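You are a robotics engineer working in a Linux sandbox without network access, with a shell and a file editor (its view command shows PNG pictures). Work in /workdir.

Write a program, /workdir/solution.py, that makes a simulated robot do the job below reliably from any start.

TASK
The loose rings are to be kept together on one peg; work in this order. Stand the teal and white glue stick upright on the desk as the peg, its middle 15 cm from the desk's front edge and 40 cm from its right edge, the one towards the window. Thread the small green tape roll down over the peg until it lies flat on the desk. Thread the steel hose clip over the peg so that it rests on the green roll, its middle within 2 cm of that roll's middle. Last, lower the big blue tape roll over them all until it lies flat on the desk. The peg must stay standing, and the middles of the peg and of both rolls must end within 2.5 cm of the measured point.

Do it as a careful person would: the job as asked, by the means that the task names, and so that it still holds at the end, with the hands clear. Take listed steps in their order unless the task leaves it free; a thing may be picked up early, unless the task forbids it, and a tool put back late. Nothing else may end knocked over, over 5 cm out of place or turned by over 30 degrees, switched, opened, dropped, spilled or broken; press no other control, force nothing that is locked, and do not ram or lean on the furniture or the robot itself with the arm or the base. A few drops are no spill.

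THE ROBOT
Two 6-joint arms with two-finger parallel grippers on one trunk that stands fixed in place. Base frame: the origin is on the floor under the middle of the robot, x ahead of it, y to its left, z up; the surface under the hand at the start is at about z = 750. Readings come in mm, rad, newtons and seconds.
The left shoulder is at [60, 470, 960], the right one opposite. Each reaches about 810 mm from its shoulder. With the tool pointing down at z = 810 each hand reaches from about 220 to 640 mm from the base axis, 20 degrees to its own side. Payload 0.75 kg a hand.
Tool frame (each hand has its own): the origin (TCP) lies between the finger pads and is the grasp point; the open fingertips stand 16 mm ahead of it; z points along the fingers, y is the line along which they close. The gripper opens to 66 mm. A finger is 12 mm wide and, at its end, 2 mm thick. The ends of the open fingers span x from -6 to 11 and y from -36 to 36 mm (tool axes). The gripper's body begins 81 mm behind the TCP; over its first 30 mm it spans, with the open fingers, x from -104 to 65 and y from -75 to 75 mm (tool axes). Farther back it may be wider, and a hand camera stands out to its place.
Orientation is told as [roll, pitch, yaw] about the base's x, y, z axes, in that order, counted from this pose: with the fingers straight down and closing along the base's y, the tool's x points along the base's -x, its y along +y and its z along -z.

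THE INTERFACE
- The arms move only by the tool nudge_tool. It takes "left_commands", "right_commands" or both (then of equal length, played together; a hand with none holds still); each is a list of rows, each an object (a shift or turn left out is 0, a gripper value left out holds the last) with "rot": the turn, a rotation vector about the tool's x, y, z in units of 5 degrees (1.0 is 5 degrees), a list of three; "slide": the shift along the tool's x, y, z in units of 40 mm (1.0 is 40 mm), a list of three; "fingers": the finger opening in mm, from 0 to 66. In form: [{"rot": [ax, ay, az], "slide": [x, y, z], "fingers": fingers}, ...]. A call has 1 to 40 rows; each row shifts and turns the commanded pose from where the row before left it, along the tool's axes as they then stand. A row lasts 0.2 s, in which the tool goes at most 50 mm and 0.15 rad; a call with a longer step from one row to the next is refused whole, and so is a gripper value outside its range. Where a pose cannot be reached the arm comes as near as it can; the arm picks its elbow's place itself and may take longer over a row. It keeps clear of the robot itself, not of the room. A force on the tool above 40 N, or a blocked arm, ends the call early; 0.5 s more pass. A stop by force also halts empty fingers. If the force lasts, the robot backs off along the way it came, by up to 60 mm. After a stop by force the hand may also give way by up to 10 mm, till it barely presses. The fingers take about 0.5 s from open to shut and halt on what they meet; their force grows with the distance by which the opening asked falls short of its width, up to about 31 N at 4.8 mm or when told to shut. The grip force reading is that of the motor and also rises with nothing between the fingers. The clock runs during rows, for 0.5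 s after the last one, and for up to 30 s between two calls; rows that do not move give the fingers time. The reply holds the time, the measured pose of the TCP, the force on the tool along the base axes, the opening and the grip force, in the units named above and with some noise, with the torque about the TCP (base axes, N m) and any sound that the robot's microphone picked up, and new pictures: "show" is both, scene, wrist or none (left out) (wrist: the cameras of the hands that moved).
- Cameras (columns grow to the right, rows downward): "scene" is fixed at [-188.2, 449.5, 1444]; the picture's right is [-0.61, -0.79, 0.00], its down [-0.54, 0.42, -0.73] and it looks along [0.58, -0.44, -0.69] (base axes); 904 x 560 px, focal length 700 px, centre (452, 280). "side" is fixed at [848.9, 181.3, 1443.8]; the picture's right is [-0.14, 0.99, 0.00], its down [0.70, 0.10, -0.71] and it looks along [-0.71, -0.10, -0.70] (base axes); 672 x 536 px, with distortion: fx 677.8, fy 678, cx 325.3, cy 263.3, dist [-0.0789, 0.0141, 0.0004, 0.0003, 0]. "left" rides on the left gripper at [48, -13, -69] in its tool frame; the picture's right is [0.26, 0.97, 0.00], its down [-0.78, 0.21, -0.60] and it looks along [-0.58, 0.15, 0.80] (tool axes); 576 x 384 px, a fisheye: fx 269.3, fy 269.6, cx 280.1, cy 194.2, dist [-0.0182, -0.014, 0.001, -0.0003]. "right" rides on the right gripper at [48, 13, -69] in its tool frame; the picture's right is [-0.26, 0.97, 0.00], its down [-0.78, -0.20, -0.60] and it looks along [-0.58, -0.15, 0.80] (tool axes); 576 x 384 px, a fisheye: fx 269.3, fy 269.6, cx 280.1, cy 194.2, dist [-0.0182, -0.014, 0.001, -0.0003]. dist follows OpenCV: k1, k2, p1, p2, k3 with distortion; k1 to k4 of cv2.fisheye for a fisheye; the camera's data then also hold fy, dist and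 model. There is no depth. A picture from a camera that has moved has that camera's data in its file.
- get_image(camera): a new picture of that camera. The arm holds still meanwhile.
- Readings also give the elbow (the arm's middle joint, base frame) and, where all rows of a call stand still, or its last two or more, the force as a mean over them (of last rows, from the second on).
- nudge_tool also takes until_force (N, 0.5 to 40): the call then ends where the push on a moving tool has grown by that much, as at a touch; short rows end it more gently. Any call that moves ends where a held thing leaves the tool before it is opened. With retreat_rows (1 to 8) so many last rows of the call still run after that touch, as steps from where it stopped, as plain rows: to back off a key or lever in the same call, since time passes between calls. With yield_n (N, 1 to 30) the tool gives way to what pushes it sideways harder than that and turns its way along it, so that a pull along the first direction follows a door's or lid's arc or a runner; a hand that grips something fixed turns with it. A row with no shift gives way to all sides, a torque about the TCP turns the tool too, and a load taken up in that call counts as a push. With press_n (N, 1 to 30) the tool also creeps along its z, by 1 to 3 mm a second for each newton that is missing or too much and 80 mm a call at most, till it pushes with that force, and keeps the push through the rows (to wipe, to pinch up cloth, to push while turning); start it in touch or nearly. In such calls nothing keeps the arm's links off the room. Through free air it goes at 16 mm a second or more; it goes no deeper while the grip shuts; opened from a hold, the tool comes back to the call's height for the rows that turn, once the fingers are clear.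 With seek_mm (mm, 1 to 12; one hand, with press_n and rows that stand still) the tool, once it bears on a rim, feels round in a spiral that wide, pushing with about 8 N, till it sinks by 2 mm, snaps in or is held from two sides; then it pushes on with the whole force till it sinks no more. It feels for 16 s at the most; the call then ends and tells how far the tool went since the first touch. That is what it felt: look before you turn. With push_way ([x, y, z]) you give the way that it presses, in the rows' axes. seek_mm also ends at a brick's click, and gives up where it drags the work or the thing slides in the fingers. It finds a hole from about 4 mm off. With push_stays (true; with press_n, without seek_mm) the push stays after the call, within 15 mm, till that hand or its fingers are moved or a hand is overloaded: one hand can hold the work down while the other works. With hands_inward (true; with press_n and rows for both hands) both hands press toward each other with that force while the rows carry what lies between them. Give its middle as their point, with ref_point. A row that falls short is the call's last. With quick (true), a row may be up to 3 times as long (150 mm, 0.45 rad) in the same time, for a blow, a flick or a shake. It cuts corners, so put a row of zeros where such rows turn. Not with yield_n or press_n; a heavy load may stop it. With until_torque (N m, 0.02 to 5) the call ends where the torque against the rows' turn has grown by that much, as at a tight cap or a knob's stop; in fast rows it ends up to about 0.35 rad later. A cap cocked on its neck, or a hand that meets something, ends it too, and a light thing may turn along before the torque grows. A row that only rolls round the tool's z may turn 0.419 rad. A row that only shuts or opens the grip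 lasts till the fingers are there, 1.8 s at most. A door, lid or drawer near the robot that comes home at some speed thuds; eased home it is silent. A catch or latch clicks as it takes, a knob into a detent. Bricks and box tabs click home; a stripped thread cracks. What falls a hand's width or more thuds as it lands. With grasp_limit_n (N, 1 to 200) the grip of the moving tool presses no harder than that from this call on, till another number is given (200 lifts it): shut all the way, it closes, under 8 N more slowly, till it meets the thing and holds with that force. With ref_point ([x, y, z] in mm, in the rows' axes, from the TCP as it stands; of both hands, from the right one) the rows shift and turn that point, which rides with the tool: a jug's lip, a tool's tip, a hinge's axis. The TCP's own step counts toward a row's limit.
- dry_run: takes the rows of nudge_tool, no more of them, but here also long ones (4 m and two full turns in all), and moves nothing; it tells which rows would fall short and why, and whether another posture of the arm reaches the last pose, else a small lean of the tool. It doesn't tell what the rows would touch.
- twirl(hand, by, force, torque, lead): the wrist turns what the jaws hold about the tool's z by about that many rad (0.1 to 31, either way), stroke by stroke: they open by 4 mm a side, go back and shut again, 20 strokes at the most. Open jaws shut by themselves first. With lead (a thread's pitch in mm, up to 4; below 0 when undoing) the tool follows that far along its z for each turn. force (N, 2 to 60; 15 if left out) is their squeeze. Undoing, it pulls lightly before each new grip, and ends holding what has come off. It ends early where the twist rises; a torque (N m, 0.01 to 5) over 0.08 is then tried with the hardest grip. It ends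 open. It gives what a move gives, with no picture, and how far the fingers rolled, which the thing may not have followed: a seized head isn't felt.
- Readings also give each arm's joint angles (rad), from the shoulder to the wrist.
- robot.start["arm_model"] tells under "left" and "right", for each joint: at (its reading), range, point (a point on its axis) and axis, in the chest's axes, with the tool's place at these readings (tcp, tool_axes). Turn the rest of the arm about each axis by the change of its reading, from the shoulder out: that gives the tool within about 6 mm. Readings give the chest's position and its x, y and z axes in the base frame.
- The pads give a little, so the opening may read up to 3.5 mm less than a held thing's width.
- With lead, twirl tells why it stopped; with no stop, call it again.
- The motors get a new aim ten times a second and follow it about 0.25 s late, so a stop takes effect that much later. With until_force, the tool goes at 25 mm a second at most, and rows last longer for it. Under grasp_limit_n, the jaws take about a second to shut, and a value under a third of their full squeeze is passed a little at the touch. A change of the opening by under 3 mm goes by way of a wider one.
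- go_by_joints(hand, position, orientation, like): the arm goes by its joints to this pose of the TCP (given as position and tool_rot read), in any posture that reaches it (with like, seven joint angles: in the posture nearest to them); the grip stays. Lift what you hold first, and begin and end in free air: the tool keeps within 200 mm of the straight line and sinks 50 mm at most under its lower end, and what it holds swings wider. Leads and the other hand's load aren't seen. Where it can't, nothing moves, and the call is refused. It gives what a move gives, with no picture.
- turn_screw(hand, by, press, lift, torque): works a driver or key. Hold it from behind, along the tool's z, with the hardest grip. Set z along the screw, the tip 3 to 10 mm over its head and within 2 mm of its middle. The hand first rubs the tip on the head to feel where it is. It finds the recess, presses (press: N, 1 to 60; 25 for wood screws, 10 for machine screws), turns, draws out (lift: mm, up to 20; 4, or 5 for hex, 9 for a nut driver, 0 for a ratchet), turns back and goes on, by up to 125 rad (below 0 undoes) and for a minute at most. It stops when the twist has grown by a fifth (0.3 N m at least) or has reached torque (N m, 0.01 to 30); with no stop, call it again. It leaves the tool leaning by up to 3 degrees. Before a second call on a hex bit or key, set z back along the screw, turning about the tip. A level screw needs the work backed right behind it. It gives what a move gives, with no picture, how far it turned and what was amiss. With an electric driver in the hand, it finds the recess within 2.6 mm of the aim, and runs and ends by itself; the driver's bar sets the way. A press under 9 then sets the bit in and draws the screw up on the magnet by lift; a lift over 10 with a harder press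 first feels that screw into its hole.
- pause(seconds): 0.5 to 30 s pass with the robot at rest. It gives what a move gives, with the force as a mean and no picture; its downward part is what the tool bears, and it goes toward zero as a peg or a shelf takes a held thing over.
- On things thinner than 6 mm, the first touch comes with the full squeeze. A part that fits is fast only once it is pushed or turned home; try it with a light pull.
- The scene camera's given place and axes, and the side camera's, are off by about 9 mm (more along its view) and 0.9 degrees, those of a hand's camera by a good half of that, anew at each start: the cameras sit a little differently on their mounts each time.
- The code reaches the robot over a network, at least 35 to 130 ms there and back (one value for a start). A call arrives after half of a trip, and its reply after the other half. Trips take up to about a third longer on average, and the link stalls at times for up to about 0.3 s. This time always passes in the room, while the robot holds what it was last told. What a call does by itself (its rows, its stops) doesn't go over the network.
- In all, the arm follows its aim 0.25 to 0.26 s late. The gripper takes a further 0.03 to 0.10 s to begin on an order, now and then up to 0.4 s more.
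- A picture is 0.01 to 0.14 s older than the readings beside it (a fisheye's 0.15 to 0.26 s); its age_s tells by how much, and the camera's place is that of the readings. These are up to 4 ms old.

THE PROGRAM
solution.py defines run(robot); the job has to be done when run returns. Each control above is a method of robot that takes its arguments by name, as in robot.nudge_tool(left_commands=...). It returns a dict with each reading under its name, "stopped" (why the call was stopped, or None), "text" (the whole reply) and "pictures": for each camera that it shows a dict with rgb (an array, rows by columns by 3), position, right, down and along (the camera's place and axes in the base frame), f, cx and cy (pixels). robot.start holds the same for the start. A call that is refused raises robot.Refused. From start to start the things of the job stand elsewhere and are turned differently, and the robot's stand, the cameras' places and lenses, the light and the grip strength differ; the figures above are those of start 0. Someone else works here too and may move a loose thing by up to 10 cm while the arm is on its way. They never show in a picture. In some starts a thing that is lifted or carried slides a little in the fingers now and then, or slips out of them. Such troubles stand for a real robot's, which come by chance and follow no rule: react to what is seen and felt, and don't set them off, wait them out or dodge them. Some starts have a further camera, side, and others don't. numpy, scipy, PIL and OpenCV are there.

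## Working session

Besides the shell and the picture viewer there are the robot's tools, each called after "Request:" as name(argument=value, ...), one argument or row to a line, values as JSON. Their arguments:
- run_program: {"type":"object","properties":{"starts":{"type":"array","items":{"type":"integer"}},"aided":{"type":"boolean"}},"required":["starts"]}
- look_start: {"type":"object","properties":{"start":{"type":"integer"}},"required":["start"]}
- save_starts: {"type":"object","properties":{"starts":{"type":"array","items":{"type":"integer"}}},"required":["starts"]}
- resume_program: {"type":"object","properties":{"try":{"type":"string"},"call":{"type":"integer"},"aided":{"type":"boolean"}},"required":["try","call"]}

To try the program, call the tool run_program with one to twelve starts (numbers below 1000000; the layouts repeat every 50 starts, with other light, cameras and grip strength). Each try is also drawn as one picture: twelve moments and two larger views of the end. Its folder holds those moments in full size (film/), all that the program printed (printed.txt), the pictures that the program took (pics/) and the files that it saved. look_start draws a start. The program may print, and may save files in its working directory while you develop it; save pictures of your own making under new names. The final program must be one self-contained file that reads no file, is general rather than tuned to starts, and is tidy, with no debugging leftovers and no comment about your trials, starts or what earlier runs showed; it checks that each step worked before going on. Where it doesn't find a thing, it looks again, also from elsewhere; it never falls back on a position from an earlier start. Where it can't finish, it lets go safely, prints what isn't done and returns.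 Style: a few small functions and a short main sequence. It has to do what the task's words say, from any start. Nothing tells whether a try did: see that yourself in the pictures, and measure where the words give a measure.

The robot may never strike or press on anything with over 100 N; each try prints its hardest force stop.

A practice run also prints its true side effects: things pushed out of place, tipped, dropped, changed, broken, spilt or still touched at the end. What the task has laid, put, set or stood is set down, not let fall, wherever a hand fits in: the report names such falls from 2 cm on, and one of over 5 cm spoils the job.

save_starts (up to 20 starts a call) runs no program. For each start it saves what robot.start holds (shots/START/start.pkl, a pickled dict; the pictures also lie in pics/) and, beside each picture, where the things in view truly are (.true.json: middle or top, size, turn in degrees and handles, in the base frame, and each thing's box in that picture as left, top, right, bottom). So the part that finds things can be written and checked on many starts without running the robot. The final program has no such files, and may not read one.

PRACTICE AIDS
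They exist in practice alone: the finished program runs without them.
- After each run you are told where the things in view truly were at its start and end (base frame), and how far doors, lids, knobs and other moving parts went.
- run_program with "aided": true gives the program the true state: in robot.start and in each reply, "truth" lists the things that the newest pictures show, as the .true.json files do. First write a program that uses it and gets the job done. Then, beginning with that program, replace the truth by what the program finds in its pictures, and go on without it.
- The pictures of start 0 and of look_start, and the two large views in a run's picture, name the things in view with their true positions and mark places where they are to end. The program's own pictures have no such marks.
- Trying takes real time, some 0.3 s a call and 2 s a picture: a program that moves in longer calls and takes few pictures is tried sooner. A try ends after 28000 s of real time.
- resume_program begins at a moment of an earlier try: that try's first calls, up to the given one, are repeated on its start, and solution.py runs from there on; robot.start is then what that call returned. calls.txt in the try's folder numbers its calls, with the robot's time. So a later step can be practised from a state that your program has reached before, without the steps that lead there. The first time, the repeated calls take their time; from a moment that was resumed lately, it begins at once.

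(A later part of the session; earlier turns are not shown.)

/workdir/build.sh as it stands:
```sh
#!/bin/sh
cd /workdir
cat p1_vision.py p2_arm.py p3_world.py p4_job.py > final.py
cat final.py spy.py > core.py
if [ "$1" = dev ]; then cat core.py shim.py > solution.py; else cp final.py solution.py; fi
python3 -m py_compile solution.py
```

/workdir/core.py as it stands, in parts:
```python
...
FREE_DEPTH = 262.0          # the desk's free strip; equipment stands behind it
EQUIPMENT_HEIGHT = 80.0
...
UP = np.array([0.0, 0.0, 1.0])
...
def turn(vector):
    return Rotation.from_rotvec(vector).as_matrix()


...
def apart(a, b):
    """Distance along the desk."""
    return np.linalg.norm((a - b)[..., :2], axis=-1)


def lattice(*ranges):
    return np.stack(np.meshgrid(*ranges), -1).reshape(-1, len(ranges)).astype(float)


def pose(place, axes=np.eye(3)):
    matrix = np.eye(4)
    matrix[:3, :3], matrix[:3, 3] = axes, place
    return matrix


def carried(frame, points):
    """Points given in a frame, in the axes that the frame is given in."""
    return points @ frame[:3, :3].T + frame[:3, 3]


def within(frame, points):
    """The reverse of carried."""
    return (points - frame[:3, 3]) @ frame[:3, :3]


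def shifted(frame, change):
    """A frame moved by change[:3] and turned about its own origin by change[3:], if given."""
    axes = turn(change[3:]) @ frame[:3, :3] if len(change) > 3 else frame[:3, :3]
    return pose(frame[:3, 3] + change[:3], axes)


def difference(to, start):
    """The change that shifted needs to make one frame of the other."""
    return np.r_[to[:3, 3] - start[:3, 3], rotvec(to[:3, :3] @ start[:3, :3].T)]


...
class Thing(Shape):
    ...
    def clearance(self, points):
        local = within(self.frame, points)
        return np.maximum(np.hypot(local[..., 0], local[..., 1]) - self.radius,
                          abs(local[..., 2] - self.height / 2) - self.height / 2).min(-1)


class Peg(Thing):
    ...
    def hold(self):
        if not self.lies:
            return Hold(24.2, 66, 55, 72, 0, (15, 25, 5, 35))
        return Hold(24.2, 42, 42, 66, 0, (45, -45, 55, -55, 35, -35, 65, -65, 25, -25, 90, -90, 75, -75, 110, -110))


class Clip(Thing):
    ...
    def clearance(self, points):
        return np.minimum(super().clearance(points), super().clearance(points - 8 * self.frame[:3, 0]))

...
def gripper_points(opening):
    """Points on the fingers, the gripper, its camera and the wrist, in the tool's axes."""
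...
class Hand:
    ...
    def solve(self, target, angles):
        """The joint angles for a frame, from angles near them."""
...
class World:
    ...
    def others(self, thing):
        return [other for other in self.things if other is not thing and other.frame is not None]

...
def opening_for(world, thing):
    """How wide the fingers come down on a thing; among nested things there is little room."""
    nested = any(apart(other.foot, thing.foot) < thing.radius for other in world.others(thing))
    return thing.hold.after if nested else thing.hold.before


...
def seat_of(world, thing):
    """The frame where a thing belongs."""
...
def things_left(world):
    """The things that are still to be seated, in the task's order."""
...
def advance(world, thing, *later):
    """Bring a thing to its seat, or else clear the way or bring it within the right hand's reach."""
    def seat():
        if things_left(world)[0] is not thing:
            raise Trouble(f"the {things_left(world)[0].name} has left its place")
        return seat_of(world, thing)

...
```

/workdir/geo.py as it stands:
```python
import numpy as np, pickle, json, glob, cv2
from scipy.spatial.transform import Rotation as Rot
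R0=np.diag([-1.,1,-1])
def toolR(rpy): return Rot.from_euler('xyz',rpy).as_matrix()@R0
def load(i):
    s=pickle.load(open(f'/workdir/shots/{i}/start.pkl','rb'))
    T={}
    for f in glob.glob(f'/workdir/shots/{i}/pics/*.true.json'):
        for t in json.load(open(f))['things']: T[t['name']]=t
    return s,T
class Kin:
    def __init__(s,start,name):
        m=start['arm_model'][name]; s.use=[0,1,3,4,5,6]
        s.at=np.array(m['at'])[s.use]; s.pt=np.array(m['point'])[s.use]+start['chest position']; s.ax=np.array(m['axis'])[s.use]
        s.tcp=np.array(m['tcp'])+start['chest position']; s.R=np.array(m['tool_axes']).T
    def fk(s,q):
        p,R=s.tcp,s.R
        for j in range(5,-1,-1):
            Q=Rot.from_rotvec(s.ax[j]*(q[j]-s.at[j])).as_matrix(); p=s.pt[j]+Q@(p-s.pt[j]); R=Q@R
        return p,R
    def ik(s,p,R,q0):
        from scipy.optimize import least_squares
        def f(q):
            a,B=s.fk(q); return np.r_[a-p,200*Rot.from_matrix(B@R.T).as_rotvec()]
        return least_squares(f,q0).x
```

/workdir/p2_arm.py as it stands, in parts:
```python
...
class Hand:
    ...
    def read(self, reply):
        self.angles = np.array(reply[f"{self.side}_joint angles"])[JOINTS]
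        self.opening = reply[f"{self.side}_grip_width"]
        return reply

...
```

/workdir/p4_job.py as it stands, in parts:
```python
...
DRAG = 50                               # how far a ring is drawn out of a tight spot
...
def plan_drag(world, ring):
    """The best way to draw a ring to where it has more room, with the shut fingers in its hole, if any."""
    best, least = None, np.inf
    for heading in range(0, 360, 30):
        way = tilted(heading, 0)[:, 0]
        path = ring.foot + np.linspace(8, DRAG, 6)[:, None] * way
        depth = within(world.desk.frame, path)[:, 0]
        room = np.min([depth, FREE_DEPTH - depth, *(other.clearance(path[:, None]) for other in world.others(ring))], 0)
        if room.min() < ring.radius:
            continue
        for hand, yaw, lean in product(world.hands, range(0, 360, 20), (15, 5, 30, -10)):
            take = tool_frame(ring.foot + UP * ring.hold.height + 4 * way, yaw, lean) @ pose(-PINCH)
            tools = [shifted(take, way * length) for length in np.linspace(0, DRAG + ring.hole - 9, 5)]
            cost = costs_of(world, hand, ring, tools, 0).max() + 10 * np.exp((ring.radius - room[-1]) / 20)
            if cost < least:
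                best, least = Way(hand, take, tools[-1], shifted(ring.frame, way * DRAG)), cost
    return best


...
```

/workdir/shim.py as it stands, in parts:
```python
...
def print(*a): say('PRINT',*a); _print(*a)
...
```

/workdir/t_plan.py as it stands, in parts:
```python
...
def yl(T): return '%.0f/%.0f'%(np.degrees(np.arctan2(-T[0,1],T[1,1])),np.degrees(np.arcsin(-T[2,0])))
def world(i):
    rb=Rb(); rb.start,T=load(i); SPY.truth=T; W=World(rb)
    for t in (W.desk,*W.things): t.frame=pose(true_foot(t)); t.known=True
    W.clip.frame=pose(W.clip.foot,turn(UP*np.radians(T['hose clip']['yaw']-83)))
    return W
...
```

Request:
run_program(
  starts=[49,47,46,22],
  aided=true,
)

```text
start 49: the program ran to its end; ended at 445 s after 275 calls; force stops 0; side effects: none; picture: runs/039_start49/film.png
truly, at the start (base frame, mm): glue stick middle [487.0, 54.0, 798.0], turned -138.0 degrees; teal desk front strip top [385.0, 400.0, 750.0], turned -90.0 degrees; insulating tape middle [303.0, 85.0, 759.0], turned 15.0 degrees; hose clip middle [451.0, -211.0, 756.0], turned -161.0 degrees; masking tape middle [443.0, 254.0, 762.0], turned -41.0 degrees; green-spot cap middle [561.0, 11.0, 821.0], turned -40.0 degrees; pass bin middle [595.0, -105.0, 775.0], turned -90.0 degrees; green-topped cylinder middle [561.0, 11.0, 789.0], turned -40.0 degrees; reject bin middle [595.0, -235.0, 775.0], turned -90.0 degrees; blue-spot cap middle [561.0, 83.0, 821.0], turned -90.0 degrees; orange-spot cap middle [629.0, 11.0, 821.0], turned 60.0 degrees; blue-topped cylinder middle [561.0, 83.0, 789.0], turned -90.0 degrees; orange-topped cylinder middle [629.0, 11.0, 789.0], turned 60.0 degrees; mode dial middle [546.0, 181.0, 802.0], turned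 to 0.0 degrees (shut 0.0, open 60.0); grey test piece tray middle [595.0, 47.0, 759.0], turned -90.0 degrees; speed dial middle [546.0, 246.0, 802.0], turned to 90.0 degrees (shut 0.0, open 180.0)
truly, at the end (base frame, mm): glue stick middle [403.0, -68.0, 798.0], turned -82.0 degrees; teal desk front strip top [385.0, 400.0, 750.0], turned -90.0 degrees; insulating tape middle [405.0, -71.0, 759.0], turned -36.0 degrees; hose clip middle [400.0, -70.0, 775.0], turned -70.0 degrees; masking tape middle [405.0, -67.0, 762.0], turned 179.0 degrees; front belt selector middle [546.0, 378.0, 802.0], turned to 0.0 degrees (shut -45.0, open 45.0); rear belt selector middle [546.0, 312.0, 802.0], turned to 0.0 degrees (shut -45.0, open 45.0); speed dial middle [546.0, 246.0, 802.0], turned to 90.0 degrees (shut 0.0, open 180.0); power switch middle [609.0, 390.0, 796.0], turned to 11.0 degrees (shut -11.0, open 11.0); mode dial middle [546.0, 181.0, 802.0], turned to 0.0 degrees (shut 0.0, open 60.0); speed table note middle [569.0, 479.0, 751.0]; jog button middle [609.0, 265.0, 794.0], slid to -0.0 (shut 0.0, open 3.0); reset button middle [609.0, 230.0, 794.0], slid to -0.0 (shut 0.0, open 3.0); reject bin middle [595.0, -235.0, 775.0], turned -90.0 degrees; emergency stop button middle [608.0, 179.0, 819.0], slid to 0.0 (shut 0.0, open 6.0); blue-spot cap middle [561.0, 83.0, 821.0], turned -90.0 degrees
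truly, parts that move: mode dial turns from 0 (shut) to 60 (open) degrees: 0 at the start, 0 to 0 on the way, 0 at the end; speed dial turns from 0 (shut) to 180 (open) degrees: 90 at the start, 90 to 90 on the way, 90 at the end; front belt selector turns from -45 (shut) to 45 (open) degrees: 0 at the start, 0 to 0 on the way, 0 at the end; rear belt selector turns from -45 (shut) to 45 (open) degrees: 0 at the start, 0 to 0 on the way, 0 at the end; power switch turns from -11 (shut) to 11 (open) degrees: 11 at the start, 11 to 11 on the way, 11 at the end; jog button slides from 0 (shut) to 3 (open) mm: -0 at the start, -0 to -0 on the way, -0 at the end; reset button slides from 0 (shut) to 3 (open) mm: -0 at the start, -0 to -0 on the way, -0 at the end; emergency stop button slides from 0 (shut) to 6 (open) mm: 0 at the start, 0 to 0 on the way, 0 at the end
The peg stands with all three rings on it.

start 47: the program ran to its end; ended at 730 s after 449 calls; force stops 0; side effects: none; picture: runs/039_start47/film.png
truly, at the start (base frame, mm): glue stick middle [510.0, -4.0, 798.0], turned -167.0 degrees; teal desk front strip top [435.0, 400.0, 750.0], turned -90.0 degrees; insulating tape middle [392.0, 40.0, 759.0], turned -58.0 degrees; hose clip middle [360.0, -221.0, 756.0], turned 80.0 degrees; masking tape middle [485.0, 301.0, 762.0], turned -170.0 degrees; blue-spot cap middle [611.0, 83.0, 821.0], turned -90.0 degrees; green-spot cap middle [611.0, 11.0, 821.0], turned -40.0 degrees; mode dial middle [596.0, 181.0, 802.0], turned to 0.0 degrees (shut 0.0, open 60.0); reject bin middle [645.0, -235.0, 775.0], turned -90.0 degrees; pass bin middle [645.0, -105.0, 775.0], turned -90.0 degrees; speed dial middle [596.0, 246.0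, 802.0], turned to 90.0 degrees (shut 0.0, open 180.0); blue-topped cylinder middle [611.0, 83.0, 789.0], turned -90.0 degrees; green-topped cylinder middle [611.0, 11.0, 789.0], turned -40.0 degrees; emergency stop button middle [658.0, 179.0, 819.0], slid to 0.0 (shut 0.0, open 6.0); rear belt selector middle [596.0, 312.0, 802.0], turned to 0.0 degrees (shut -45.0, open 45.0); yellow-spot cap middle [679.0, 83.0, 821.0], turned 10.0 degrees
truly, at the end (base frame, mm): glue stick middle [453.0, -65.0, 798.0], turned -121.0 degrees; teal desk front strip top [435.0, 400.0, 750.0], turned -90.0 degrees; insulating tape middle [455.0, -64.0, 759.0], turned -39.0 degrees; hose clip middle [447.0, -65.0, 775.0], turned -96.0 degrees; masking tape middle [457.0, -62.0, 762.0], turned 82.0 degrees; front belt selector middle [596.0, 378.0, 802.0], turned to 0.0 degrees (shut -45.0, open 45.0); rear belt selector middle [596.0, 312.0, 802.0], turned to 0.0 degrees (shut -45.0, open 45.0); speed dial middle [596.0, 246.0, 802.0], turned to 90.0 degrees (shut 0.0, open 180.0); mode dial middle [596.0, 181.0, 802.0], turned to 0.0 degrees (shut 0.0, open 60.0); power switch middle [659.0, 390.0, 796.0], turned to 11.0 degrees (shut -11.0, open 11.0); speed table note middle [619.0, 479.0, 751.0]; jog button middle [659.0, 265.0, 794.0], slid to -0.0 (shut 0.0, open 3.0); reject bin middle [645.0, -235.0, 775.0], turned -90.0 degrees; reset button middle [659.0, 230.0, 794.0], slid to -0.0 (shut 0.0, open 3.0); emergency stop button middle [658.0, 179.0, 819.0], slid to 0.0 (shut 0.0, open 6.0)
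truly, parts that move: mode dial turns from 0 (shut) to 60 (open) degrees: 0 at the start, 0 to 0 on the way, 0 at the end; speed dial turns from 0 (shut) to 180 (open) degrees: 90 at the start, 90 to 90 on the way, 90 at the end; emergency stop button slides from 0 (shut) to 6 (open) mm: 0 at the start, 0 to 0 on the way, 0 at the end; rear belt selector turns from -45 (shut) to 45 (open) degrees: 0 at the start, 0 to 0 on the way, 0 at the end; front belt selector turns from -45 (shut) to 45 (open) degrees: 0 at the start, 0 to 0 on the way, 0 at the end; power switch turns from -11 (shut) to 11 (open) degrees: 11 at the start, 11 to 11 on the way, 11 at the end; jog button slides from 0 (shut) to 3 (open) mm: -0 at the start, -0 to -0 on the way, -0 at the end; reset button slides from 0 (shut) to 3 (open) mm: -0 at the start, -0 to -0 on the way, -0 at the end
Trying again: the hose clip lies otherwise than planned.
The peg stands with all three rings on it.

start 46: the program ran to its end; ended at 485 s after 310 calls; force stops 0; side effects: none; picture: runs/039_start46/film.png
truly, at the start (base frame, mm): glue stick middle [474.0, 162.0, 798.0], turned -11.0 degrees; teal desk front strip top [385.0, 350.0, 750.0], turned -90.0 degrees; insulating tape middle [427.0, -49.0, 759.0], turned -132.0 degrees; hose clip middle [446.0, -261.0, 756.0], turned -169.0 degrees; masking tape middle [361.0, 151.0, 762.0], turned -9.0 degrees; mode dial middle [546.0, 131.0, 802.0], turned to 0.0 degrees (shut 0.0, open 60.0); speed dial middle [546.0, 196.0, 802.0], turned to 90.0 degrees (shut 0.0, open 180.0); rear belt selector middle [546.0, 262.0, 802.0], turned to 0.0 degrees (shut -45.0, open 45.0); blue-spot cap middle [561.0, 33.0, 821.0], turned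 -90.0 degrees; emergency stop button middle [608.0, 129.0, 819.0], slid to 0.0 (shut 0.0, open 6.0); reset button middle [609.0, 180.0, 794.0], slid to -0.0 (shut 0.0, open 3.0); front belt selector middle [546.0, 328.0, 802.0], turned to 0.0 degrees (shut -45.0, open 45.0); blue-topped cylinder middle [561.0, 33.0, 789.0], turned -90.0 degrees; jog button middle [609.0, 215.0, 794.0], slid to -0.0 (shut 0.0, open 3.0); green-spot cap middle [561.0, -39.0, 821.0], turned -40.0 degrees; yellow-spot cap middle [629.0, 33.0, 821.0], turned 10.0 degrees
truly, at the end (base frame, mm): glue stick middle [402.0, -117.0, 798.0], turned -71.0 degrees; teal desk front strip top [385.0, 350.0, 750.0], turned -90.0 degrees; insulating tape middle [404.0, -118.0, 759.0], turned -124.0 degrees; hose clip middle [399.0, -118.0, 775.0], turned -91.0 degrees; masking tape middle [406.0, -114.0, 762.0], turned -37.0 degrees; front belt selector middle [546.0, 328.0, 802.0], turned to 0.0 degrees (shut -45.0, open 45.0); rear belt selector middle [546.0, 262.0, 802.0], turned to 0.0 degrees (shut -45.0, open 45.0); speed dial middle [546.0, 196.0, 802.0], turned to 90.0 degrees (shut 0.0, open 180.0); speed table note middle [569.0, 429.0, 751.0]; reject bin middle [595.0, -285.0, 775.0], turned -90.0 degrees; mode dial middle [546.0, 131.0, 802.0], turned to 0.0 degrees (shut 0.0, open 60.0); jog button middle [609.0, 215.0, 794.0], slid to -0.0 (shut 0.0, open 3.0); reset button middle [609.0, 180.0, 794.0], slid to -0.0 (shut 0.0, open 3.0); front drive wheel middle [641.0, 534.0, 801.0], turned to 0.0 degrees (shut 0.0, open 360.0); emergency stop button middle [608.0, 129.0, 819.0], slid to 0.0 (shut 0.0, open 6.0); pass bin middle [595.0, -155.0, 775.0], turned -90.0 degrees
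truly, parts that move: mode dial turns from 0 (shut) to 60 (open) degrees: 0 at the start, 0 to 0 on the way, 0 at the end; speed dial turns from 0 (shut) to 180 (open) degrees: 90 at the start, 90 to 90 on the way, 90 at the end; rear belt selector turns from -45 (shut) to 45 (open) degrees: 0 at the start, 0 to 0 on the way, 0 at the end; emergency stop button slides from 0 (shut) to 6 (open) mm: 0 at the start, 0 to 0 on the way, 0 at the end; reset button slides from 0 (shut) to 3 (open) mm: -0 at the start, -0 to -0 on the way, -0 at the end; front belt selector turns from -45 (shut) to 45 (open) degrees: 0 at the start, 0 to 0 on the way, 0 at the end; jog button slides from 0 (shut) to 3 (open) mm: -0 at the start, -0 to -0 on the way, -0 at the end; power switch turns from -11 (shut) to 11 (open) degrees: 11 at the start, 11 to 11 on the way, 11 at the end
The peg stands with all three rings on it.

start 22: the program ran to its end; ended at 426 s after 253 calls; force stops 0; side effects: none; picture: runs/039_start22/film.png
truly, at the start (base frame, mm): glue stick middle [456.0, 29.0, 798.0], turned -27.0 degrees; teal desk front strip top [385.0, 400.0, 750.0], turned -90.0 degrees; insulating tape middle [360.0, 86.0, 759.0], turned -164.0 degrees; hose clip middle [338.0, -217.0, 756.0], turned -4.0 degrees; masking tape middle [346.0, 317.0, 762.0], turned -52.0 degrees; green-spot cap middle [561.0, 11.0, 821.0], turned -40.0 degrees; pass bin middle [595.0, -105.0, 775.0], turned -90.0 degrees; green-topped cylinder middle [561.0, 11.0, 789.0], turned -40.0 degrees; reject bin middle [595.0, -235.0, 775.0], turned -90.0 degrees; mode dial middle [546.0, 181.0, 802.0], turned to 0.0 degrees (shut 0.0, open 60.0); blue-spot cap middle [561.0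, 83.0, 821.0], turned -90.0 degrees; orange-spot cap middle [629.0, 11.0, 821.0], turned 60.0 degrees; speed dial middle [546.0, 246.0, 802.0], turned to 90.0 degrees (shut 0.0, open 180.0); blue-topped cylinder middle [561.0, 83.0, 789.0], turned -90.0 degrees; orange-topped cylinder middle [629.0, 11.0, 789.0], turned 60.0 degrees; emergency stop button middle [608.0, 179.0, 819.0], slid to 0.0 (shut 0.0, open 6.0)
truly, at the end (base frame, mm): glue stick middle [403.0, -69.0, 798.0], turned -38.0 degrees; teal desk front strip top [385.0, 400.0, 750.0], turned -90.0 degrees; insulating tape middle [404.0, -72.0, 759.0], turned 135.0 degrees; hose clip middle [399.0, -74.0, 775.0], turned -60.0 degrees; masking tape middle [403.0, -67.0, 762.0], turned -141.0 degrees; front belt selector middle [546.0, 378.0, 802.0], turned to 0.0 degrees (shut -45.0, open 45.0); rear belt selector middle [546.0, 312.0, 802.0], turned to 0.0 degrees (shut -45.0, open 45.0); speed dial middle [546.0, 246.0, 802.0], turned to 90.0 degrees (shut 0.0, open 180.0); power switch middle [609.0, 390.0, 796.0], turned to 11.0 degrees (shut -11.0, open 11.0); mode dial middle [546.0, 181.0, 802.0], turned to 0.0 degrees (shut 0.0, open 60.0); speed table note middle [569.0, 479.0, 751.0]; jog button middle [609.0, 265.0, 794.0], slid to -0.0 (shut 0.0, open 3.0); reset button middle [609.0, 230.0, 794.0], slid to -0.0 (shut 0.0, open 3.0); reject bin middle [595.0, -235.0, 775.0], turned -90.0 degrees; emergency stop button middle [608.0, 179.0, 819.0], slid to 0.0 (shut 0.0, open 6.0); blue-spot cap middle [561.0, 83.0, 821.0], turned -90.0 degrees
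truly, parts that move: mode dial turns from 0 (shut) to 60 (open) degrees: 0 at the start, 0 to 0 on the way, 0 at the end; speed dial turns from 0 (shut) to 180 (open) degrees: 90 at the start, 90 to 90 on the way, 90 at the end; emergency stop button slides from 0 (shut) to 6 (open) mm: 0 at the start, 0 to 0 on the way, 0 at the end; front belt selector turns from -45 (shut) to 45 (open) degrees: 0 at the start, 0 to 0 on the way, 0 at the end; rear belt selector turns from -45 (shut) to 45 (open) degrees: 0 at the start, 0 to 0 on the way, 0 at the end; power switch turns from -11 (shut) to 11 (open) degrees: 11 at the start, 11 to 11 on the way, 11 at the end; jog button slides from 0 (shut) to 3 (open) mm: -0 at the start, -0 to -0 on the way, -0 at the end; reset button slides from 0 (shut) to 3 (open) mm: -0 at the start, -0 to -0 on the way, -0 at the end
The peg stands with all three rings on it.
```

```bash
cd /workdir; for s in 49 46 22; do echo "-- $s"; grep "^== \(PUSHED\|DRAWN\|drag\|pick . *hose\|FAULT\)\|PRINT\|!!!" runs/039_start$s/out.txt | cut -c1-140; done; echo "-- 47"; grep "^==\|PRINT\|!!!" runs/039_start47/out.txt | cut -c1-140
```

```text
-- 49
== FAULT push 0.4303674031631859 [ 474.5 -138.5  749.9]
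== drag right hose clip [ 450.9 -208.9  770.5] yaw -0 lean 15 to [ 480.1 -126.2  770.5] call 108
== PUSHED [234.3 323.   -0.1] 165.0
== drag right hose clip [ 482.1 -141.9  770.2] yaw -0 lean 5 to [ 429.2 -172.4  770.2] call 127
== DRAWN hose clip [ 2.  -7.4 -0. ] true [  5.1 -12.6   0.1]
PRINT The peg stands with all three rings on it.
-- 46
== FAULT push 0.40458711879776865 [ 482.5 -191.5  750.2]
== drag right hose clip [ 454.2 -261.8  770.5] yaw -0 lean 15 to [ 488.8 -179.5  770.5] call 131
== PUSHED [233.3 322.3   0.1] 180.0
== drag right hose clip [ 489.2 -194.8  770.4] yaw -0 lean 5 to [ 436.4 -225.3  770.4] call 151
== DRAWN hose clip [-1.  -7.4 -0. ] true [ -6.6 -10.7  -0.1]
PRINT The peg stands with all three rings on it.
-- 22
== FAULT push 1.2968408781264669 [ 476.1 -141.3  749.5]
== drag right hose clip [ 338.1 -211.5  770.6] yaw 20 lean 15 to [ 488.9 -134.9  770.6] call 96
== PUSHED [224.7 325.7   0.1] -140.0
== drag right hose clip [ 472.  -144.2  770.1] yaw 40 lean 15 to [ 419.2 -174.7  770.1] call 115
== DRAWN hose clip [-0.8 -1.5 -0. ] true [-0.4 -2.6  0.6]
PRINT The peg stands with all three rings on it.
-- 47
== pick right glue stick [503.5  -3.2 832.8] yaw 40 lean 25 call 12
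== place right glue stick [444.9 -65.5 832.7] yaw 50 lean 25 call 32
== pick right green tape roll [386.8  40.3 773.7] yaw 50 lean 20 call 50
== place right green tape roll [447.6 -64.5 773.8] yaw 50 lean 20 call 67
== FAULT push 0.9898000071825614 [ 522.1 -148.2  749.8]
== drag right hose clip [ 350.6 -217.9  770.7] yaw 20 lean 15 to [ 535.4 -142.8  770.7] call 96
PRINT Trying again: the hose clip lies otherwise than planned.
== FAULT push 4.717973639654932 [ 522.6 -100.3  750. ]
== drag right hose clip [ 353.  -157.5  770.7] yaw 60 lean 15 to [535.5 -95.  770.7] call 105
== PUSHED [229.5 359.    0. ] 125.00000000000001
== pick right green tape roll [448.  -64.9 773.9] yaw 21 lean 20 call 130
== place right green tape roll [361.6  24.8 773.7] yaw 60 lean 20 call 148
== pick left glue stick [426.7 240.2 771. ] yaw 19 lean -15 call 181
== place left glue stick [423.9  61.5 822.4] yaw -130 lean 75 call 199
== pick right glue stick [420.3  53.8 832.8] yaw 60 lean 25 call 220
== place right glue stick [446.1 -66.  832.5] yaw 50 lean 25 call 237
== pick right green tape roll [363.1  25.8 773.7] yaw 50 lean 20 call 259
== place right green tape roll [448.8 -63.7 773.6] yaw 30 lean 20 call 275
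== drag right hose clip [ 524.9 -108.5  770.3] yaw 80 lean 15 to [ 494.4 -161.3  770.3] call 304
== DRAWN hose clip [ 1.3 -1.9  0. ] true [ 4.6 -1.9  0.4]
== pick right hose clip [ 504.1 -152.   770.3] yaw -25 lean 15 call 322
== place right hose clip [449.1 -63.1 789.9] yaw 40 lean 15 call 339
== pick left blue tape roll [488.1 254.  781.5] yaw 10 lean 20 call 360
== place left blue tape roll [342.7   3.  781.3] yaw -40 lean 20 call 379
== pick right blue tape roll [334.2  59.4 781.2] yaw 60 lean 25 call 403
== place right blue tape roll [448.5 -15.  781.9] yaw -0 lean 25 call 424
PRINT The peg stands with all three rings on it.
```

```bash
cd /workdir && python3 - <<'EOF'
import pickle,numpy as np
np.set_printoptions(precision=1,suppress=True,linewidth=200)
log=pickle.load(open('runs/039_start47/log.pkl','rb'))
for name,k,r in log[104:132]:
    T={t['name']:t for t in r.get('truth',[])}
    g=T.get('glue stick'); c=T.get('hose clip')
    print(r['call'],'%.1f'%r['time_s'],np.array(r['right_position']),np.degrees(r['right_tool_rot']),'F',np.array(r['right_wrist_force']),'peg',g and (np.array(g['centre']),g.get('tilt')),'clip',c and np.array(c['centre']), r.get('sound',''))
EOF
grep -n "^look" runs/039_start47/out.txt | sed -n 36,48p; sed -n '/^def gripper_points/,/^class/p' p2_arm.py
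```

```text
104 166.6 [ 353.  -215.1  814. ] [ -3.1 -16.2  27.9] F [2.6 2.4 6.8] peg (array([452., -67., 798.]), 0) clip [ 362. -156.  756.] 
105 167.3 [ 352.6 -215.5  813.3] [ -3.1 -16.1  27.9] F [3.3 1.2 6.2] peg (array([452., -67., 798.]), 0) clip [ 362. -156.  756.] 
106 171.8 [ 351.9 -215.6  905.1] [ -3.2 -16.5  28. ] F [-1.  -0.8 -9.2] peg (array([452., -67., 798.]), 0) clip [ 362. -156.  756.] 
107 174.4 [ 339.8 -188.   898.8] [ -3.8 -14.5  67.3] F [-10.   -7.9  -1.6] peg (array([452., -67., 798.]), 0) clip [ 362. -156.  756.] 
108 175.2 [ 340.1 -187.7  898.9] [ -3.8 -14.5  67.4] F [-10.1  -8.8  -2.1] peg (array([452., -67., 798.]), 0) clip [ 362. -156.  756.] 
109 176.7 [ 356.  -158.   899.8] [ -3.8 -14.5  67.3] F [-10.1 -10.8  -1.6] peg (array([452., -67., 798.]), 0) clip [ 362. -156.  756.] 
110 177.5 [ 356.3 -157.6  899.9] [ -3.8 -14.5  67.3] F [-9.1 -9.5 -1.6] peg (array([452., -67., 798.]), 0) clip [ 362. -156.  756.] 
111 180.2 [ 356.6 -156.2  842.8] [ -3.4 -14.5  67.2] F [1.7 2.5 6.9] peg (array([452., -67., 798.]), 0) clip [ 362. -156.  756.] 
112 181.0 [ 356.4 -156.3  842.5] [ -3.4 -14.5  67.1] F [1.9 1.8 6.1] peg (array([452., -67., 798.]), 0) clip [ 362. -156.  756.] 
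113 182.9 [ 357.4 -155.5  811.7] [ -3.5 -15.1  67.4] F [0.8 3.7 4.9] peg (array([452., -67., 798.]), 0) clip [ 362. -156.  756.] 
114 183.9 [ 354.8 -156.6  809.6] [ -3.4 -14.9  67.4] F [-0.6 -2.6  2.5] peg (array([452., -67., 798.]), 0) clip [ 362. -156.  756.] 
115 184.7 [ 354.3 -156.8  809.4] [ -3.3 -14.8  67.4] F [-0.8 -2.8  3. ] peg (array([452., -67., 798.]), 0) clip [ 362. -156.  756.] 
116 186.3 [ 355.5 -155.8  794.2] [ -3.3 -15.1  67.6] F [0.4 2.4 5.9] peg (array([452., -67., 798.]), 0) clip [ 362. -156.  756.] 
117 187.1 [ 355.5 -156.   793.9] [ -3.3 -15.   67.6] F [0.9 1.3 5.6] peg (array([452., -67., 798.]), 0) clip [ 362. -156.  756.] 
118 188.7 [ 356.3 -155.2  770.8] [ -3.3 -15.1  67.3] F [2.  1.2 5.6] peg (array([452., -67., 798.]), 0) clip [ 362. -156.  756.] 
119 189.7 [ 354.2 -153.6  770.4] [ -3.1 -15.3  68. ] F [1.4 2.3 4.9] peg (array([452., -67., 798.]), 0) clip [ 362. -156.  756.] 
120 190.7 [ 354.9 -156.6  769.5] [ -3.3 -14.8  67.8] F [1.9 2.  3.5] peg (array([452., -67., 798.]), 0) clip [ 362. -156.  756.] 
121 191.5 [ 354.8 -156.8  769.3] [ -3.3 -14.8  67.8] F [0.5 1.4 3.3] peg (array([452., -67., 798.]), 0) clip [ 362. -156.  756.] 
122 200.5 [ 501.4 -109.3  769.7] [ -3.7 -14.4  67.2] F [-17.1 -12.4   3.7] peg (array([452., -67., 798.]), 0) clip [ 494. -115.  756.] 
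123 203.1 [538.5 -96.8 769.3] [ -4.  -14.1  67. ] F [-20.7 -14.6   2.4] peg (array([465., -57., 800.]), 18) clip [ 529. -104.  756.] 
124 206.5 [539.2 -99.8 896.5] [ -3.9 -13.9  66.1] F [-3.2 -1.6 -7.7] peg (array([411., 222., 763.]), 90) clip [ 530. -103.  756.] 
125 207.7 [ 539.8 -100.1  898.8] [ -4.  -13.8  66. ] F [-5.2 -4.1 -7.4] peg (array([408., 231., 763.]), 90) clip [ 530. -103.  756.] 
126 208.9 [ 522.1 -123.1  896.3] [ -4.1 -14.1  66.2] F [21.4 15.6  0.4] peg (array([408., 231., 763.]), 90) clip [ 530. -103.  756.] 
127 209.7 [ 521.8 -123.4  896.2] [ -4.1 -14.1  66.1] F [20.6 15.6 -0.4] peg (array([408., 231., 763.]), 90) clip [ 530. -103.  756.] 
128 221.7 [ 306.4 -383.2  986.9] [-2.2 -2.3 25.8] F [11.3  5.9  1.2] peg (array([408., 231., 763.]), 90) clip [ 530. -103.  756.] 
129 224.3 [ 305.4 -384.   986.7] [-2.2 -2.1 25.4] F [ 9.9  6.  -0.6] peg (array([408., 231., 763.]), 90) clip [ 530. -103.  756.] 
130 225.1 [ 305.4 -384.2  986.6] [-2.2 -2.1 25.4] F [ 9.9  5.1 -0.8] peg (array([408., 231., 763.]), 90) clip [ 530. -103.  756.] 
131 239.0 [ 304.2 -385.3  986.6] [-2.2 -2.  25.4] F [ 5.2  1.8 -1.2] peg (array([408., 231., 763.]), 90) clip [ 530. -103.  756.] 
252:look 36 right [447.9 -66.6 771.8] []
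258:look 37 right [420.6 -97.1 903.3] ['green']
267:look 38 right [ 318.2 -229.8  903.2] ['hose ']
274:look 39 right [ 349.3 -217.9  895.9] ['hose ']
281:look 40 right [ 353.3 -217.9  840.1] ['hose ']
287:look 41 right [ 350.4 -218.6  812. ] ['hose ']
299:look 42 right [ 336.2 -188.3  897.8] ['hose ']
304:look 43 right [ 352.4 -157.8  898.8] ['hose ']
309:look 44 right [ 353.9 -157.2  841.9] ['hose ']
315:look 45 right [ 352.9 -157.8  808.7] ['hose ']
320:look 46 right [ 353.6 -157.6  793.7] ['hose ']
327:look 47 right [ 354.  -158.   769.8] ['hose ']
335:look 48 right [ 518.3 -122.4  896.9] ['hose ']
def gripper_points(opening):
    """Points on the fingers, the gripper, its camera and the wrist, in the tool's axes."""
    finger = np.vstack([*np.linspace(FINGER_WEDGE[:4], FINGER_WEDGE[4:8], 9),
                        *np.linspace(FINGER_WEDGE[4:8], FINGER_WEDGE[8:], 4)]) + [0, opening / 2, 0]
    return np.vstack([finger, finger * [1, -1, 1],
                      lattice(range(-24, 25, 12), range(-75, 76, 15), [-81]),
                      lattice([38, 50, 62], range(-24, 25, 12), [-58]),
                      lattice([*range(-104, -30, 15), 65], [-20, 0, 20], [-100]),
                      lattice([-45, 45], [-35, 35], [-150, -220])])


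class Hand:
```

View /workdir/runs/039_start47/film.png

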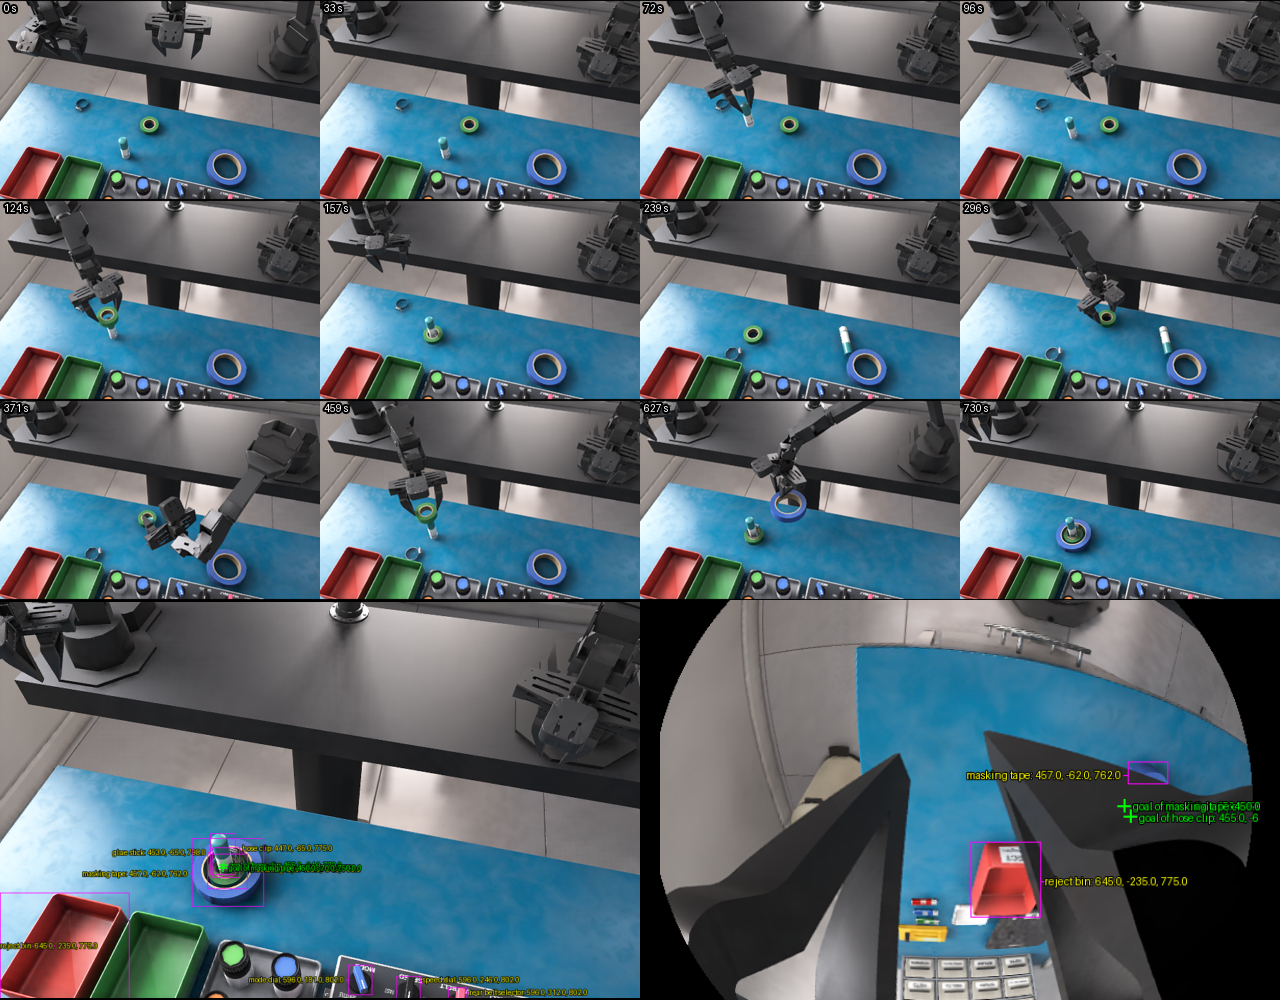

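```bash
cd /workdir && ./build.sh && cat > t_room.py <<'EOF'
"""Least model clearance of chosen grips and drags in tight spots: (fingers, body) to things, and to the equipment."""
import os; os.environ['OMP_NUM_THREADS']='1'
import sys
from core import *
import core
from t_plan import world,yl
from multiprocessing import Pool
def rooms(W,t,tools,opening):
    P=gripper_points(opening); body=np.arange(len(P))>=104; out=[]
    for tool in tools:
        p=carried(tool,P); d,_,h=within(W.desk.frame,p).T
        out.append([min(o.clearance(p[~body]) for o in W.others(t)),min(o.clearance(p[body]) for o in W.others(t)),np.maximum(FREE_DEPTH-d,h-EQUIPMENT_HEIGHT).min()])
    return np.min(out,0)
def one(job):
    i,k,depth,along,yaw=job
    W=world(i); victim=W.things[k]; out=[]; R=[]
    for n,t in enumerate(W.things):
        if n<k: t.frame=seat_of(W,t); t.placed=True
    if depth is not None: victim.frame=pose(carried(W.desk.frame,np.array([depth,along,0.])),turn(UP*np.radians(yaw)))
    if any(apart(victim.foot,o.foot)<victim.radius+o.radius+2+4*(victim is W.clip) for o in W.others(victim)): return None
    def pick(w,h,t,tool): R.append(('take',t.name[:4],yl(tool),rooms(w,t,[tool],opening_for(w,t)))); h.load=t; t.placed=False; h.grip=np.linalg.solve(tool,t.frame)
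    def place(w,h,tool,seat): seat(); t=h.load; t.frame=tool@h.grip; h.load=None; R.append(('give',t.name[:4],yl(tool),rooms(w,t,[tool],t.hold.width)))
    def drag(w,t,way): R.append(('drag',t.name[:4],yl(way.take),rooms(w,t,[shifted(way.take,difference(way.give,way.take)*s) for s in np.linspace(0,1,30)],0))); t.frame=way.target
    core.pick,core.place,core.drag=pick,place,drag
    res='LOOP'
    try:
        for n in range(8):
            if victim not in things_left(W): res='ok'; break
            advance(W,*things_left(W))
    except (Trouble,Hopeless) as e: res='FAIL'
    return job,res,R
if __name__=='__main__':
    rng=np.random.default_rng(5); jobs=[]; Rr=[12.5,30.5,25,56]
    if sys.argv[1]=='plain': jobs=[(i,k,None,0,0) for i in range(40) for k in range(4)]
    for n in range(int(sys.argv[2])):
        for k in map(int,sys.argv[3]):
            r=Rr[k]+(12.5 if k==1 else 30.5)+rng.uniform(4,70); w=rng.uniform(0,6.283); d,a=150+r*np.cos(w),400+r*np.sin(w)
            if Rr[k]+5<d<FREE_DEPTH-Rr[k]-3: jobs.append((int(rng.integers(40)),k,d,a,rng.uniform(-180,180)))
    from collections import Counter,defaultdict; C=Counter(); S=defaultdict(list)
    with Pool(2) as p:
        for r in p.imap_unordered(one,jobs):
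            if r:
                C[r[0][1],r[1]]+=1
                for kind,name,y,room in r[2]: S[kind,name].append(room)
    print(sorted(C.items()))
    for key in sorted(S):
        A=np.array(S[key]); print(key,len(A),*('%s %s'%(n,np.sort(A[:,c])[:7]) for c,n in enumerate(('fingers','body','equip'))))
EOF
python3 -c "
from core import *
print(len(gripper_points(0)),gripper_points(0)[102:106])"; time timeout 280 python3 t_room.py plain 0 1; time timeout 290 python3 t_room.py near 110 12
```

```text
200 [[ 25. -25. -81.]
 [-19. -25. -81.]
 [-24. -75. -81.]
 [-12. -75. -81.]]
[((0, 'ok'), 40), ((1, 'ok'), 40), ((2, 'ok'), 40), ((3, 'ok'), 40)]
('give', 'blue') 75 fingers [3.4 3.4 3.4 3.4 3.4 3.4 3.4] body [13.2 13.2 13.2 13.2 13.2 13.2 13.2] equip [66.9 66.9 66.9 66.9 66.9 66.9 66.9]
('give', 'glue') 56 fingers [45.2 45.5 45.5 45.5 45.5 45.6 46. ] body [75.7 83.4 83.4 83.4 84.2 90.4 90.4] equip [55.1 55.1 64.5 66.  66.  66.  71.1]
('give', 'gree') 45 fingers [18. 18. 18. 18. 18. 18. 18.] body [6.3 6.3 6.3 6.3 6.3 7.  7. ] equip [42.3 43.2 47.  54.8 54.8 54.8 54.9]
('give', 'hose') 40 fingers [2.2 2.8 2.8 2.8 2.8 2.8 2.8] body [18.8 18.8 18.8 18.8 18.8 18.8 18.8] equip [41.8 41.8 41.8 41.8 41.8 41.8 41.8]
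('take', 'blue') 75 fingers [48.4 48.4 48.4 48.4 48.4 48.4 48.4] body [39.4 39.4 39.4 39.4 39.4 39.4 39.4] equip [27.9 27.9 28.2 29.9 29.9 32.  32.9]
('take', 'glue') 56 fingers [39.3 45.5 45.5 45.5 45.5 45.5 45.5] body [75.7 75.7 79.  83.4 84.2 84.2 89.3] equip [ 5.9  5.9  9.5 12.5 14.  14.4 16. ]
('take', 'gree') 45 fingers [ 7.2  9.9 10.4 15.7 17.6 21.  22.8] body [ 6.1  7.7 11.5 16.6 18.5 21.5 23. ] equip [24.6 25.8 27.5 35.  38.1 39.3 40.9]
('take', 'hose') 40 fingers [22.4 23.4 26.7 32.3 32.8 44.2 46.9] body [10.6 19.  22.1 24.4 26.8 28.1 29.4] equip [ 0.4  4.7  4.7  9.6 16.9 17.1 20. ]
[((1, 'ok'), 88), ((2, 'FAIL'), 2), ((2, 'ok'), 94)]
('drag', 'gree') 2 fingers [21.3 31.6] body [3.2 4.9] equip [ 7.8 15.7]
('drag', 'hose') 13 fingers [20.7 22.  22.  25.2 25.3 29.5 29.7] body [1.9 4.  5.6 5.8 5.8 6.4 7.7] equip [ 0.9  4.8  5.7  8.1  8.7 11.9 12.7]
('give', 'gree') 99 fingers [18. 18. 18. 18. 18. 18. 18.] body [6.3 6.3 6.3 6.3 6.3 6.3 6.3] equip [47. 47. 47. 47. 47. 47. 47.]
('give', 'hose') 106 fingers [2.2 2.2 2.2 2.2 2.2 2.2 2.2] body [15.4 18.8 18.8 18.8 18.8 18.8 18.8] equip [41.8 41.8 41.8 41.8 41.8 41.8 41.8]
('take', 'gree') 99 fingers [0.1 0.1 0.6 1.  3.  3.9 4.3] body [1.  1.1 1.7 1.7 2.1 4.7 7.9] equip [ 1.8  3.3  4.9  7.2  9.9 10.1 11.5]
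('take', 'hose') 106 fingers [0.  3.2 3.8 4.7 5.6 7.  7. ] body [0.5 1.2 1.6 2.7 2.9 4.4 6.1] equip [ 2.6  3.7  4.   4.7 10.  10.3 11.6]
real	1m7.148s
user	2m5.306s
sys	0m1.300s

real	1m13.441s
user	2m19.264s
sys	0m1.342s
```

```bash
cd /workdir && head -30 t_lying.py | cut -c1-200; echo ...; head -30 t_undo.py | cut -c1-200; (timeout 280 python3 t_plan.py > tmp/plan_before.txt); tail -3 tmp/plan_before.txt
```

```text
from t_plan import *
def lie(i):
    rng=np.random.default_rng(i); W=world(i%40); p0=W.peg.foot.copy()
    while True:
        mid=p0+(W.goal-p0)*rng.uniform(0,1)**2+np.r_[rng.normal(0,45,2),12.5]; h=rng.uniform(-180,180); f=pose(mid,tilted(h,90)); f[:3,3]-=f[:3,2]*48.5
        ax=carried(f,np.linspace(0,97)[:,None]*UP); d=within(W.desk.frame,ax)[:,0]
        if d.max()<262 and d.min()>10 and all(o.clearance(ax)>13 for o in W.others(W.peg)): break
    W.peg.frame=f
    s=simulate(W)
    return '%d mid %s head %.0f: %s'%(i,(mid-W.desk.foot)[:2].round(),np.degrees(np.arctan2(f[1,2],f[0,2])),s.split('gree:')[0]+(' ..FAIL' if 'FAIL' in s or 'LOOP' in s else '')+s[-4:])
if __name__=='__main__':
    with Pool(2) as p:
        for r in p.imap(lie,range(30)): print(r,flush=True)
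...
from t_plan import *
def undo(i):
    rng=np.random.default_rng(i); W=world(i%40); g=W.goal+np.r_[rng.normal(0,3,2),0]
    def r(m): a=rng.uniform(0,6.28); return np.array([np.cos(a),np.sin(a),0])*m*rng.uniform(0,1)**.5
    h=rng.uniform(0,360); ax=tilted(h,24); d=unit(ax[:,2]*[1,1,0])
    W.green.frame=pose(g); W.peg.frame=pose(g-5*d+5*UP,ax); W.clip.frame=pose(g+4*d+UP*18.75,turn(UP*np.radians(rng.choice([0,180])+rng.uniform(20,90)))); W.blue.frame=pose(g+r(7))
    W.peg.placed=W.green.placed=W.clip.placed=True
    out=[]
    def pick(w,h,t,tool): h.load=t; t.placed=False; h.grip=np.linalg.solve(tool,t.frame); out.append('%s:%s %s'%(t.name[:2],h.side[0],yl(tool)))
    def place(w,h,tool,seat):
        f=seat(); h.load.frame=tool@h.grip; out.append('>%s;'%('' if apart(f[:3,3],w.goal)<3 else (f[:2,3]-w.desk.foot[:2]).round())); h.load=None
    core.pick,core.place=pick,place; core.find_things=lambda w:None
    for k in range(14):
        try:
            if not things_left(W): break
            a=[t for t in W.things if t.askew]
            shift_one(W,a) if a else advance(W,*things_left(W))
        except Trouble as e: out.append('FAIL '+str(e)); break
    else: out.append('LOOP')
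    return '%d '%i+' '.join(out)
if __name__=='__main__':
    with Pool(2) as p:
        for r in p.imap(undo,range(24)): print(r,flush=True)
37 glue:l -0/15 > -60/15 [ 78. 490.]; glue:r 60/25 > 50/25 ; gree:r 30/20 > 50/20 ; hose:r 12/15 > 50/15 ; blue:l -60/15 > -60/15 [ 76. 490.]; blue:r 110/25 > 30/25 ; 3s
38 glue:l -0/25 > -50/25 [168. 475.]; glue:r 50/15 > 50/15 ; gree:r 70/20 > 30/20 ; hose:r 2/5 > 50/5 ; blue:l -20/15 > -60/15 [ 76. 505.]; blue:r 110/25 > 20/25 ; 3s
39 glue:l -10/15 > -60/15 [ 62. 400.]; glue:r 60/15 > 50/15 ; gree:r 50/20 > 50/20 ; hose:r 133/15 > 50/15 ; blue:l 10/15 > -20/15 [ 76. 490.]; blue:r 110/25 > 40/25 ; 2s
```

```bash
cd /workdir && sed -i 's/    core.pick,core.place=pick,place$/    core.pick,core.place=pick,place\n    def drag(w,t,way): out.append("DRAW "+t.name[:4]); t.frame=way.target\n    core.drag=drag/' t_plan.py && sed -i 's/core.find_things=lambda w:None/core.find_things=lambda w:None; core.drag=lambda w,t,way:(out.append("DRAW "+t.name[:4]),setattr(t,"frame",way.target))/' t_undo.py && export OMP_NUM_THREADS=1 && (timeout 280 python3 t_lying.py > tmp/lying_before.txt; timeout 280 python3 t_undo.py > tmp/undo_before.txt); grep -c "FAIL\|LOOP" tmp/*_before.txt; grep -c DRAW tmp/*_before.txt; wc -l tmp/*_before.txt
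python3 - <<'EOF'
s=open('p2_arm.py').read()
def rep(a,b):
    global s
    assert s.count(a)==1,a
    s=s.replace(a,b)
rep('''"""Points on the fingers, the gripper, its camera and the wrist, in the tool's axes."""''','''"""Points on the fingers and a little outside the gripper, its camera and the wrist, in the tool's axes."""''')
rep('''lattice(range(-24, 25, 12), range(-75, 76, 15), [-81]),
                      lattice([38, 50, 62], range(-24, 25, 12), [-58]),''','''lattice(range(-26, 27, 13), range(-78, 79, 13), [-78]),
                      lattice([36, 50, 64], range(-26, 27, 13), [-55]),''')
open('p2_arm.py','w').write(s)
s=open('p4_job.py').read()
rep("np.linspace(0, DRAG + ring.hole - 9, 5)","np.linspace(0, DRAG + ring.hole - 9, 7)")
open('p4_job.py','w').write(s)
EOF
./build.sh; sed -i 's/P=gripper_points(opening); body/P=gripper_points(opening); body/' t_room.py
```

```text
tmp/lying_before.txt:2
tmp/plan_before.txt:0
tmp/undo_before.txt:0
tmp/lying_before.txt:0
tmp/plan_before.txt:0
tmp/undo_before.txt:0
   30 tmp/lying_before.txt
   40 tmp/plan_before.txt
   24 tmp/undo_before.txt
   94 total
```

```bash
cd /workdir && export OMP_NUM_THREADS=1 && (timeout 180 python3 t_plan.py > tmp/plan_after.txt; timeout 190 python3 t_lying.py > tmp/lying_after.txt; timeout 200 python3 t_undo.py > tmp/undo_after.txt); grep -c "FAIL\|LOOP" tmp/*_after.txt; grep -c DRAW tmp/*_after.txt; wc -l tmp/*_after.txt; for f in before after; do echo $f; grep -o "\(gree\|hose\|blue\|glue\):r [-0-9]*/[-0-9]* > [-0-9]*/[-0-9]* ;" tmp/plan_$f.txt | sed 's/ [-0-9]*\/[-0-9]* > [-0-9]*\// /' | sort | uniq -c | tr '\n' ' '; echo; done
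```

```text
tmp/lying_after.txt:2
tmp/plan_after.txt:0
tmp/undo_after.txt:0
tmp/lying_after.txt:0
tmp/plan_after.txt:0
tmp/undo_after.txt:0
   30 tmp/lying_after.txt
   40 tmp/plan_after.txt
   24 tmp/undo_after.txt
   94 total
before
     34 blue:r 25 ;       6 blue:r 30 ;      14 glue:r 15 ;      20 glue:r 25 ;       6 glue:r 35 ;       1 gree:r 0 ;       5 gree:r 10 ;      21 gree:r 20 ;      13 gree:r 30 ;      13 hose:r 15 ;       1 hose:r 25 ;      26 hose:r 5 ; 
after
     31 blue:r 25 ;       9 blue:r 30 ;      14 glue:r 15 ;      20 glue:r 25 ;       6 glue:r 35 ;       2 gree:r 0 ;       2 gree:r 10 ;      21 gree:r 20 ;      15 gree:r 30 ;      13 hose:r 15 ;       1 hose:r 25 ;      26 hose:r 5 ; 
```

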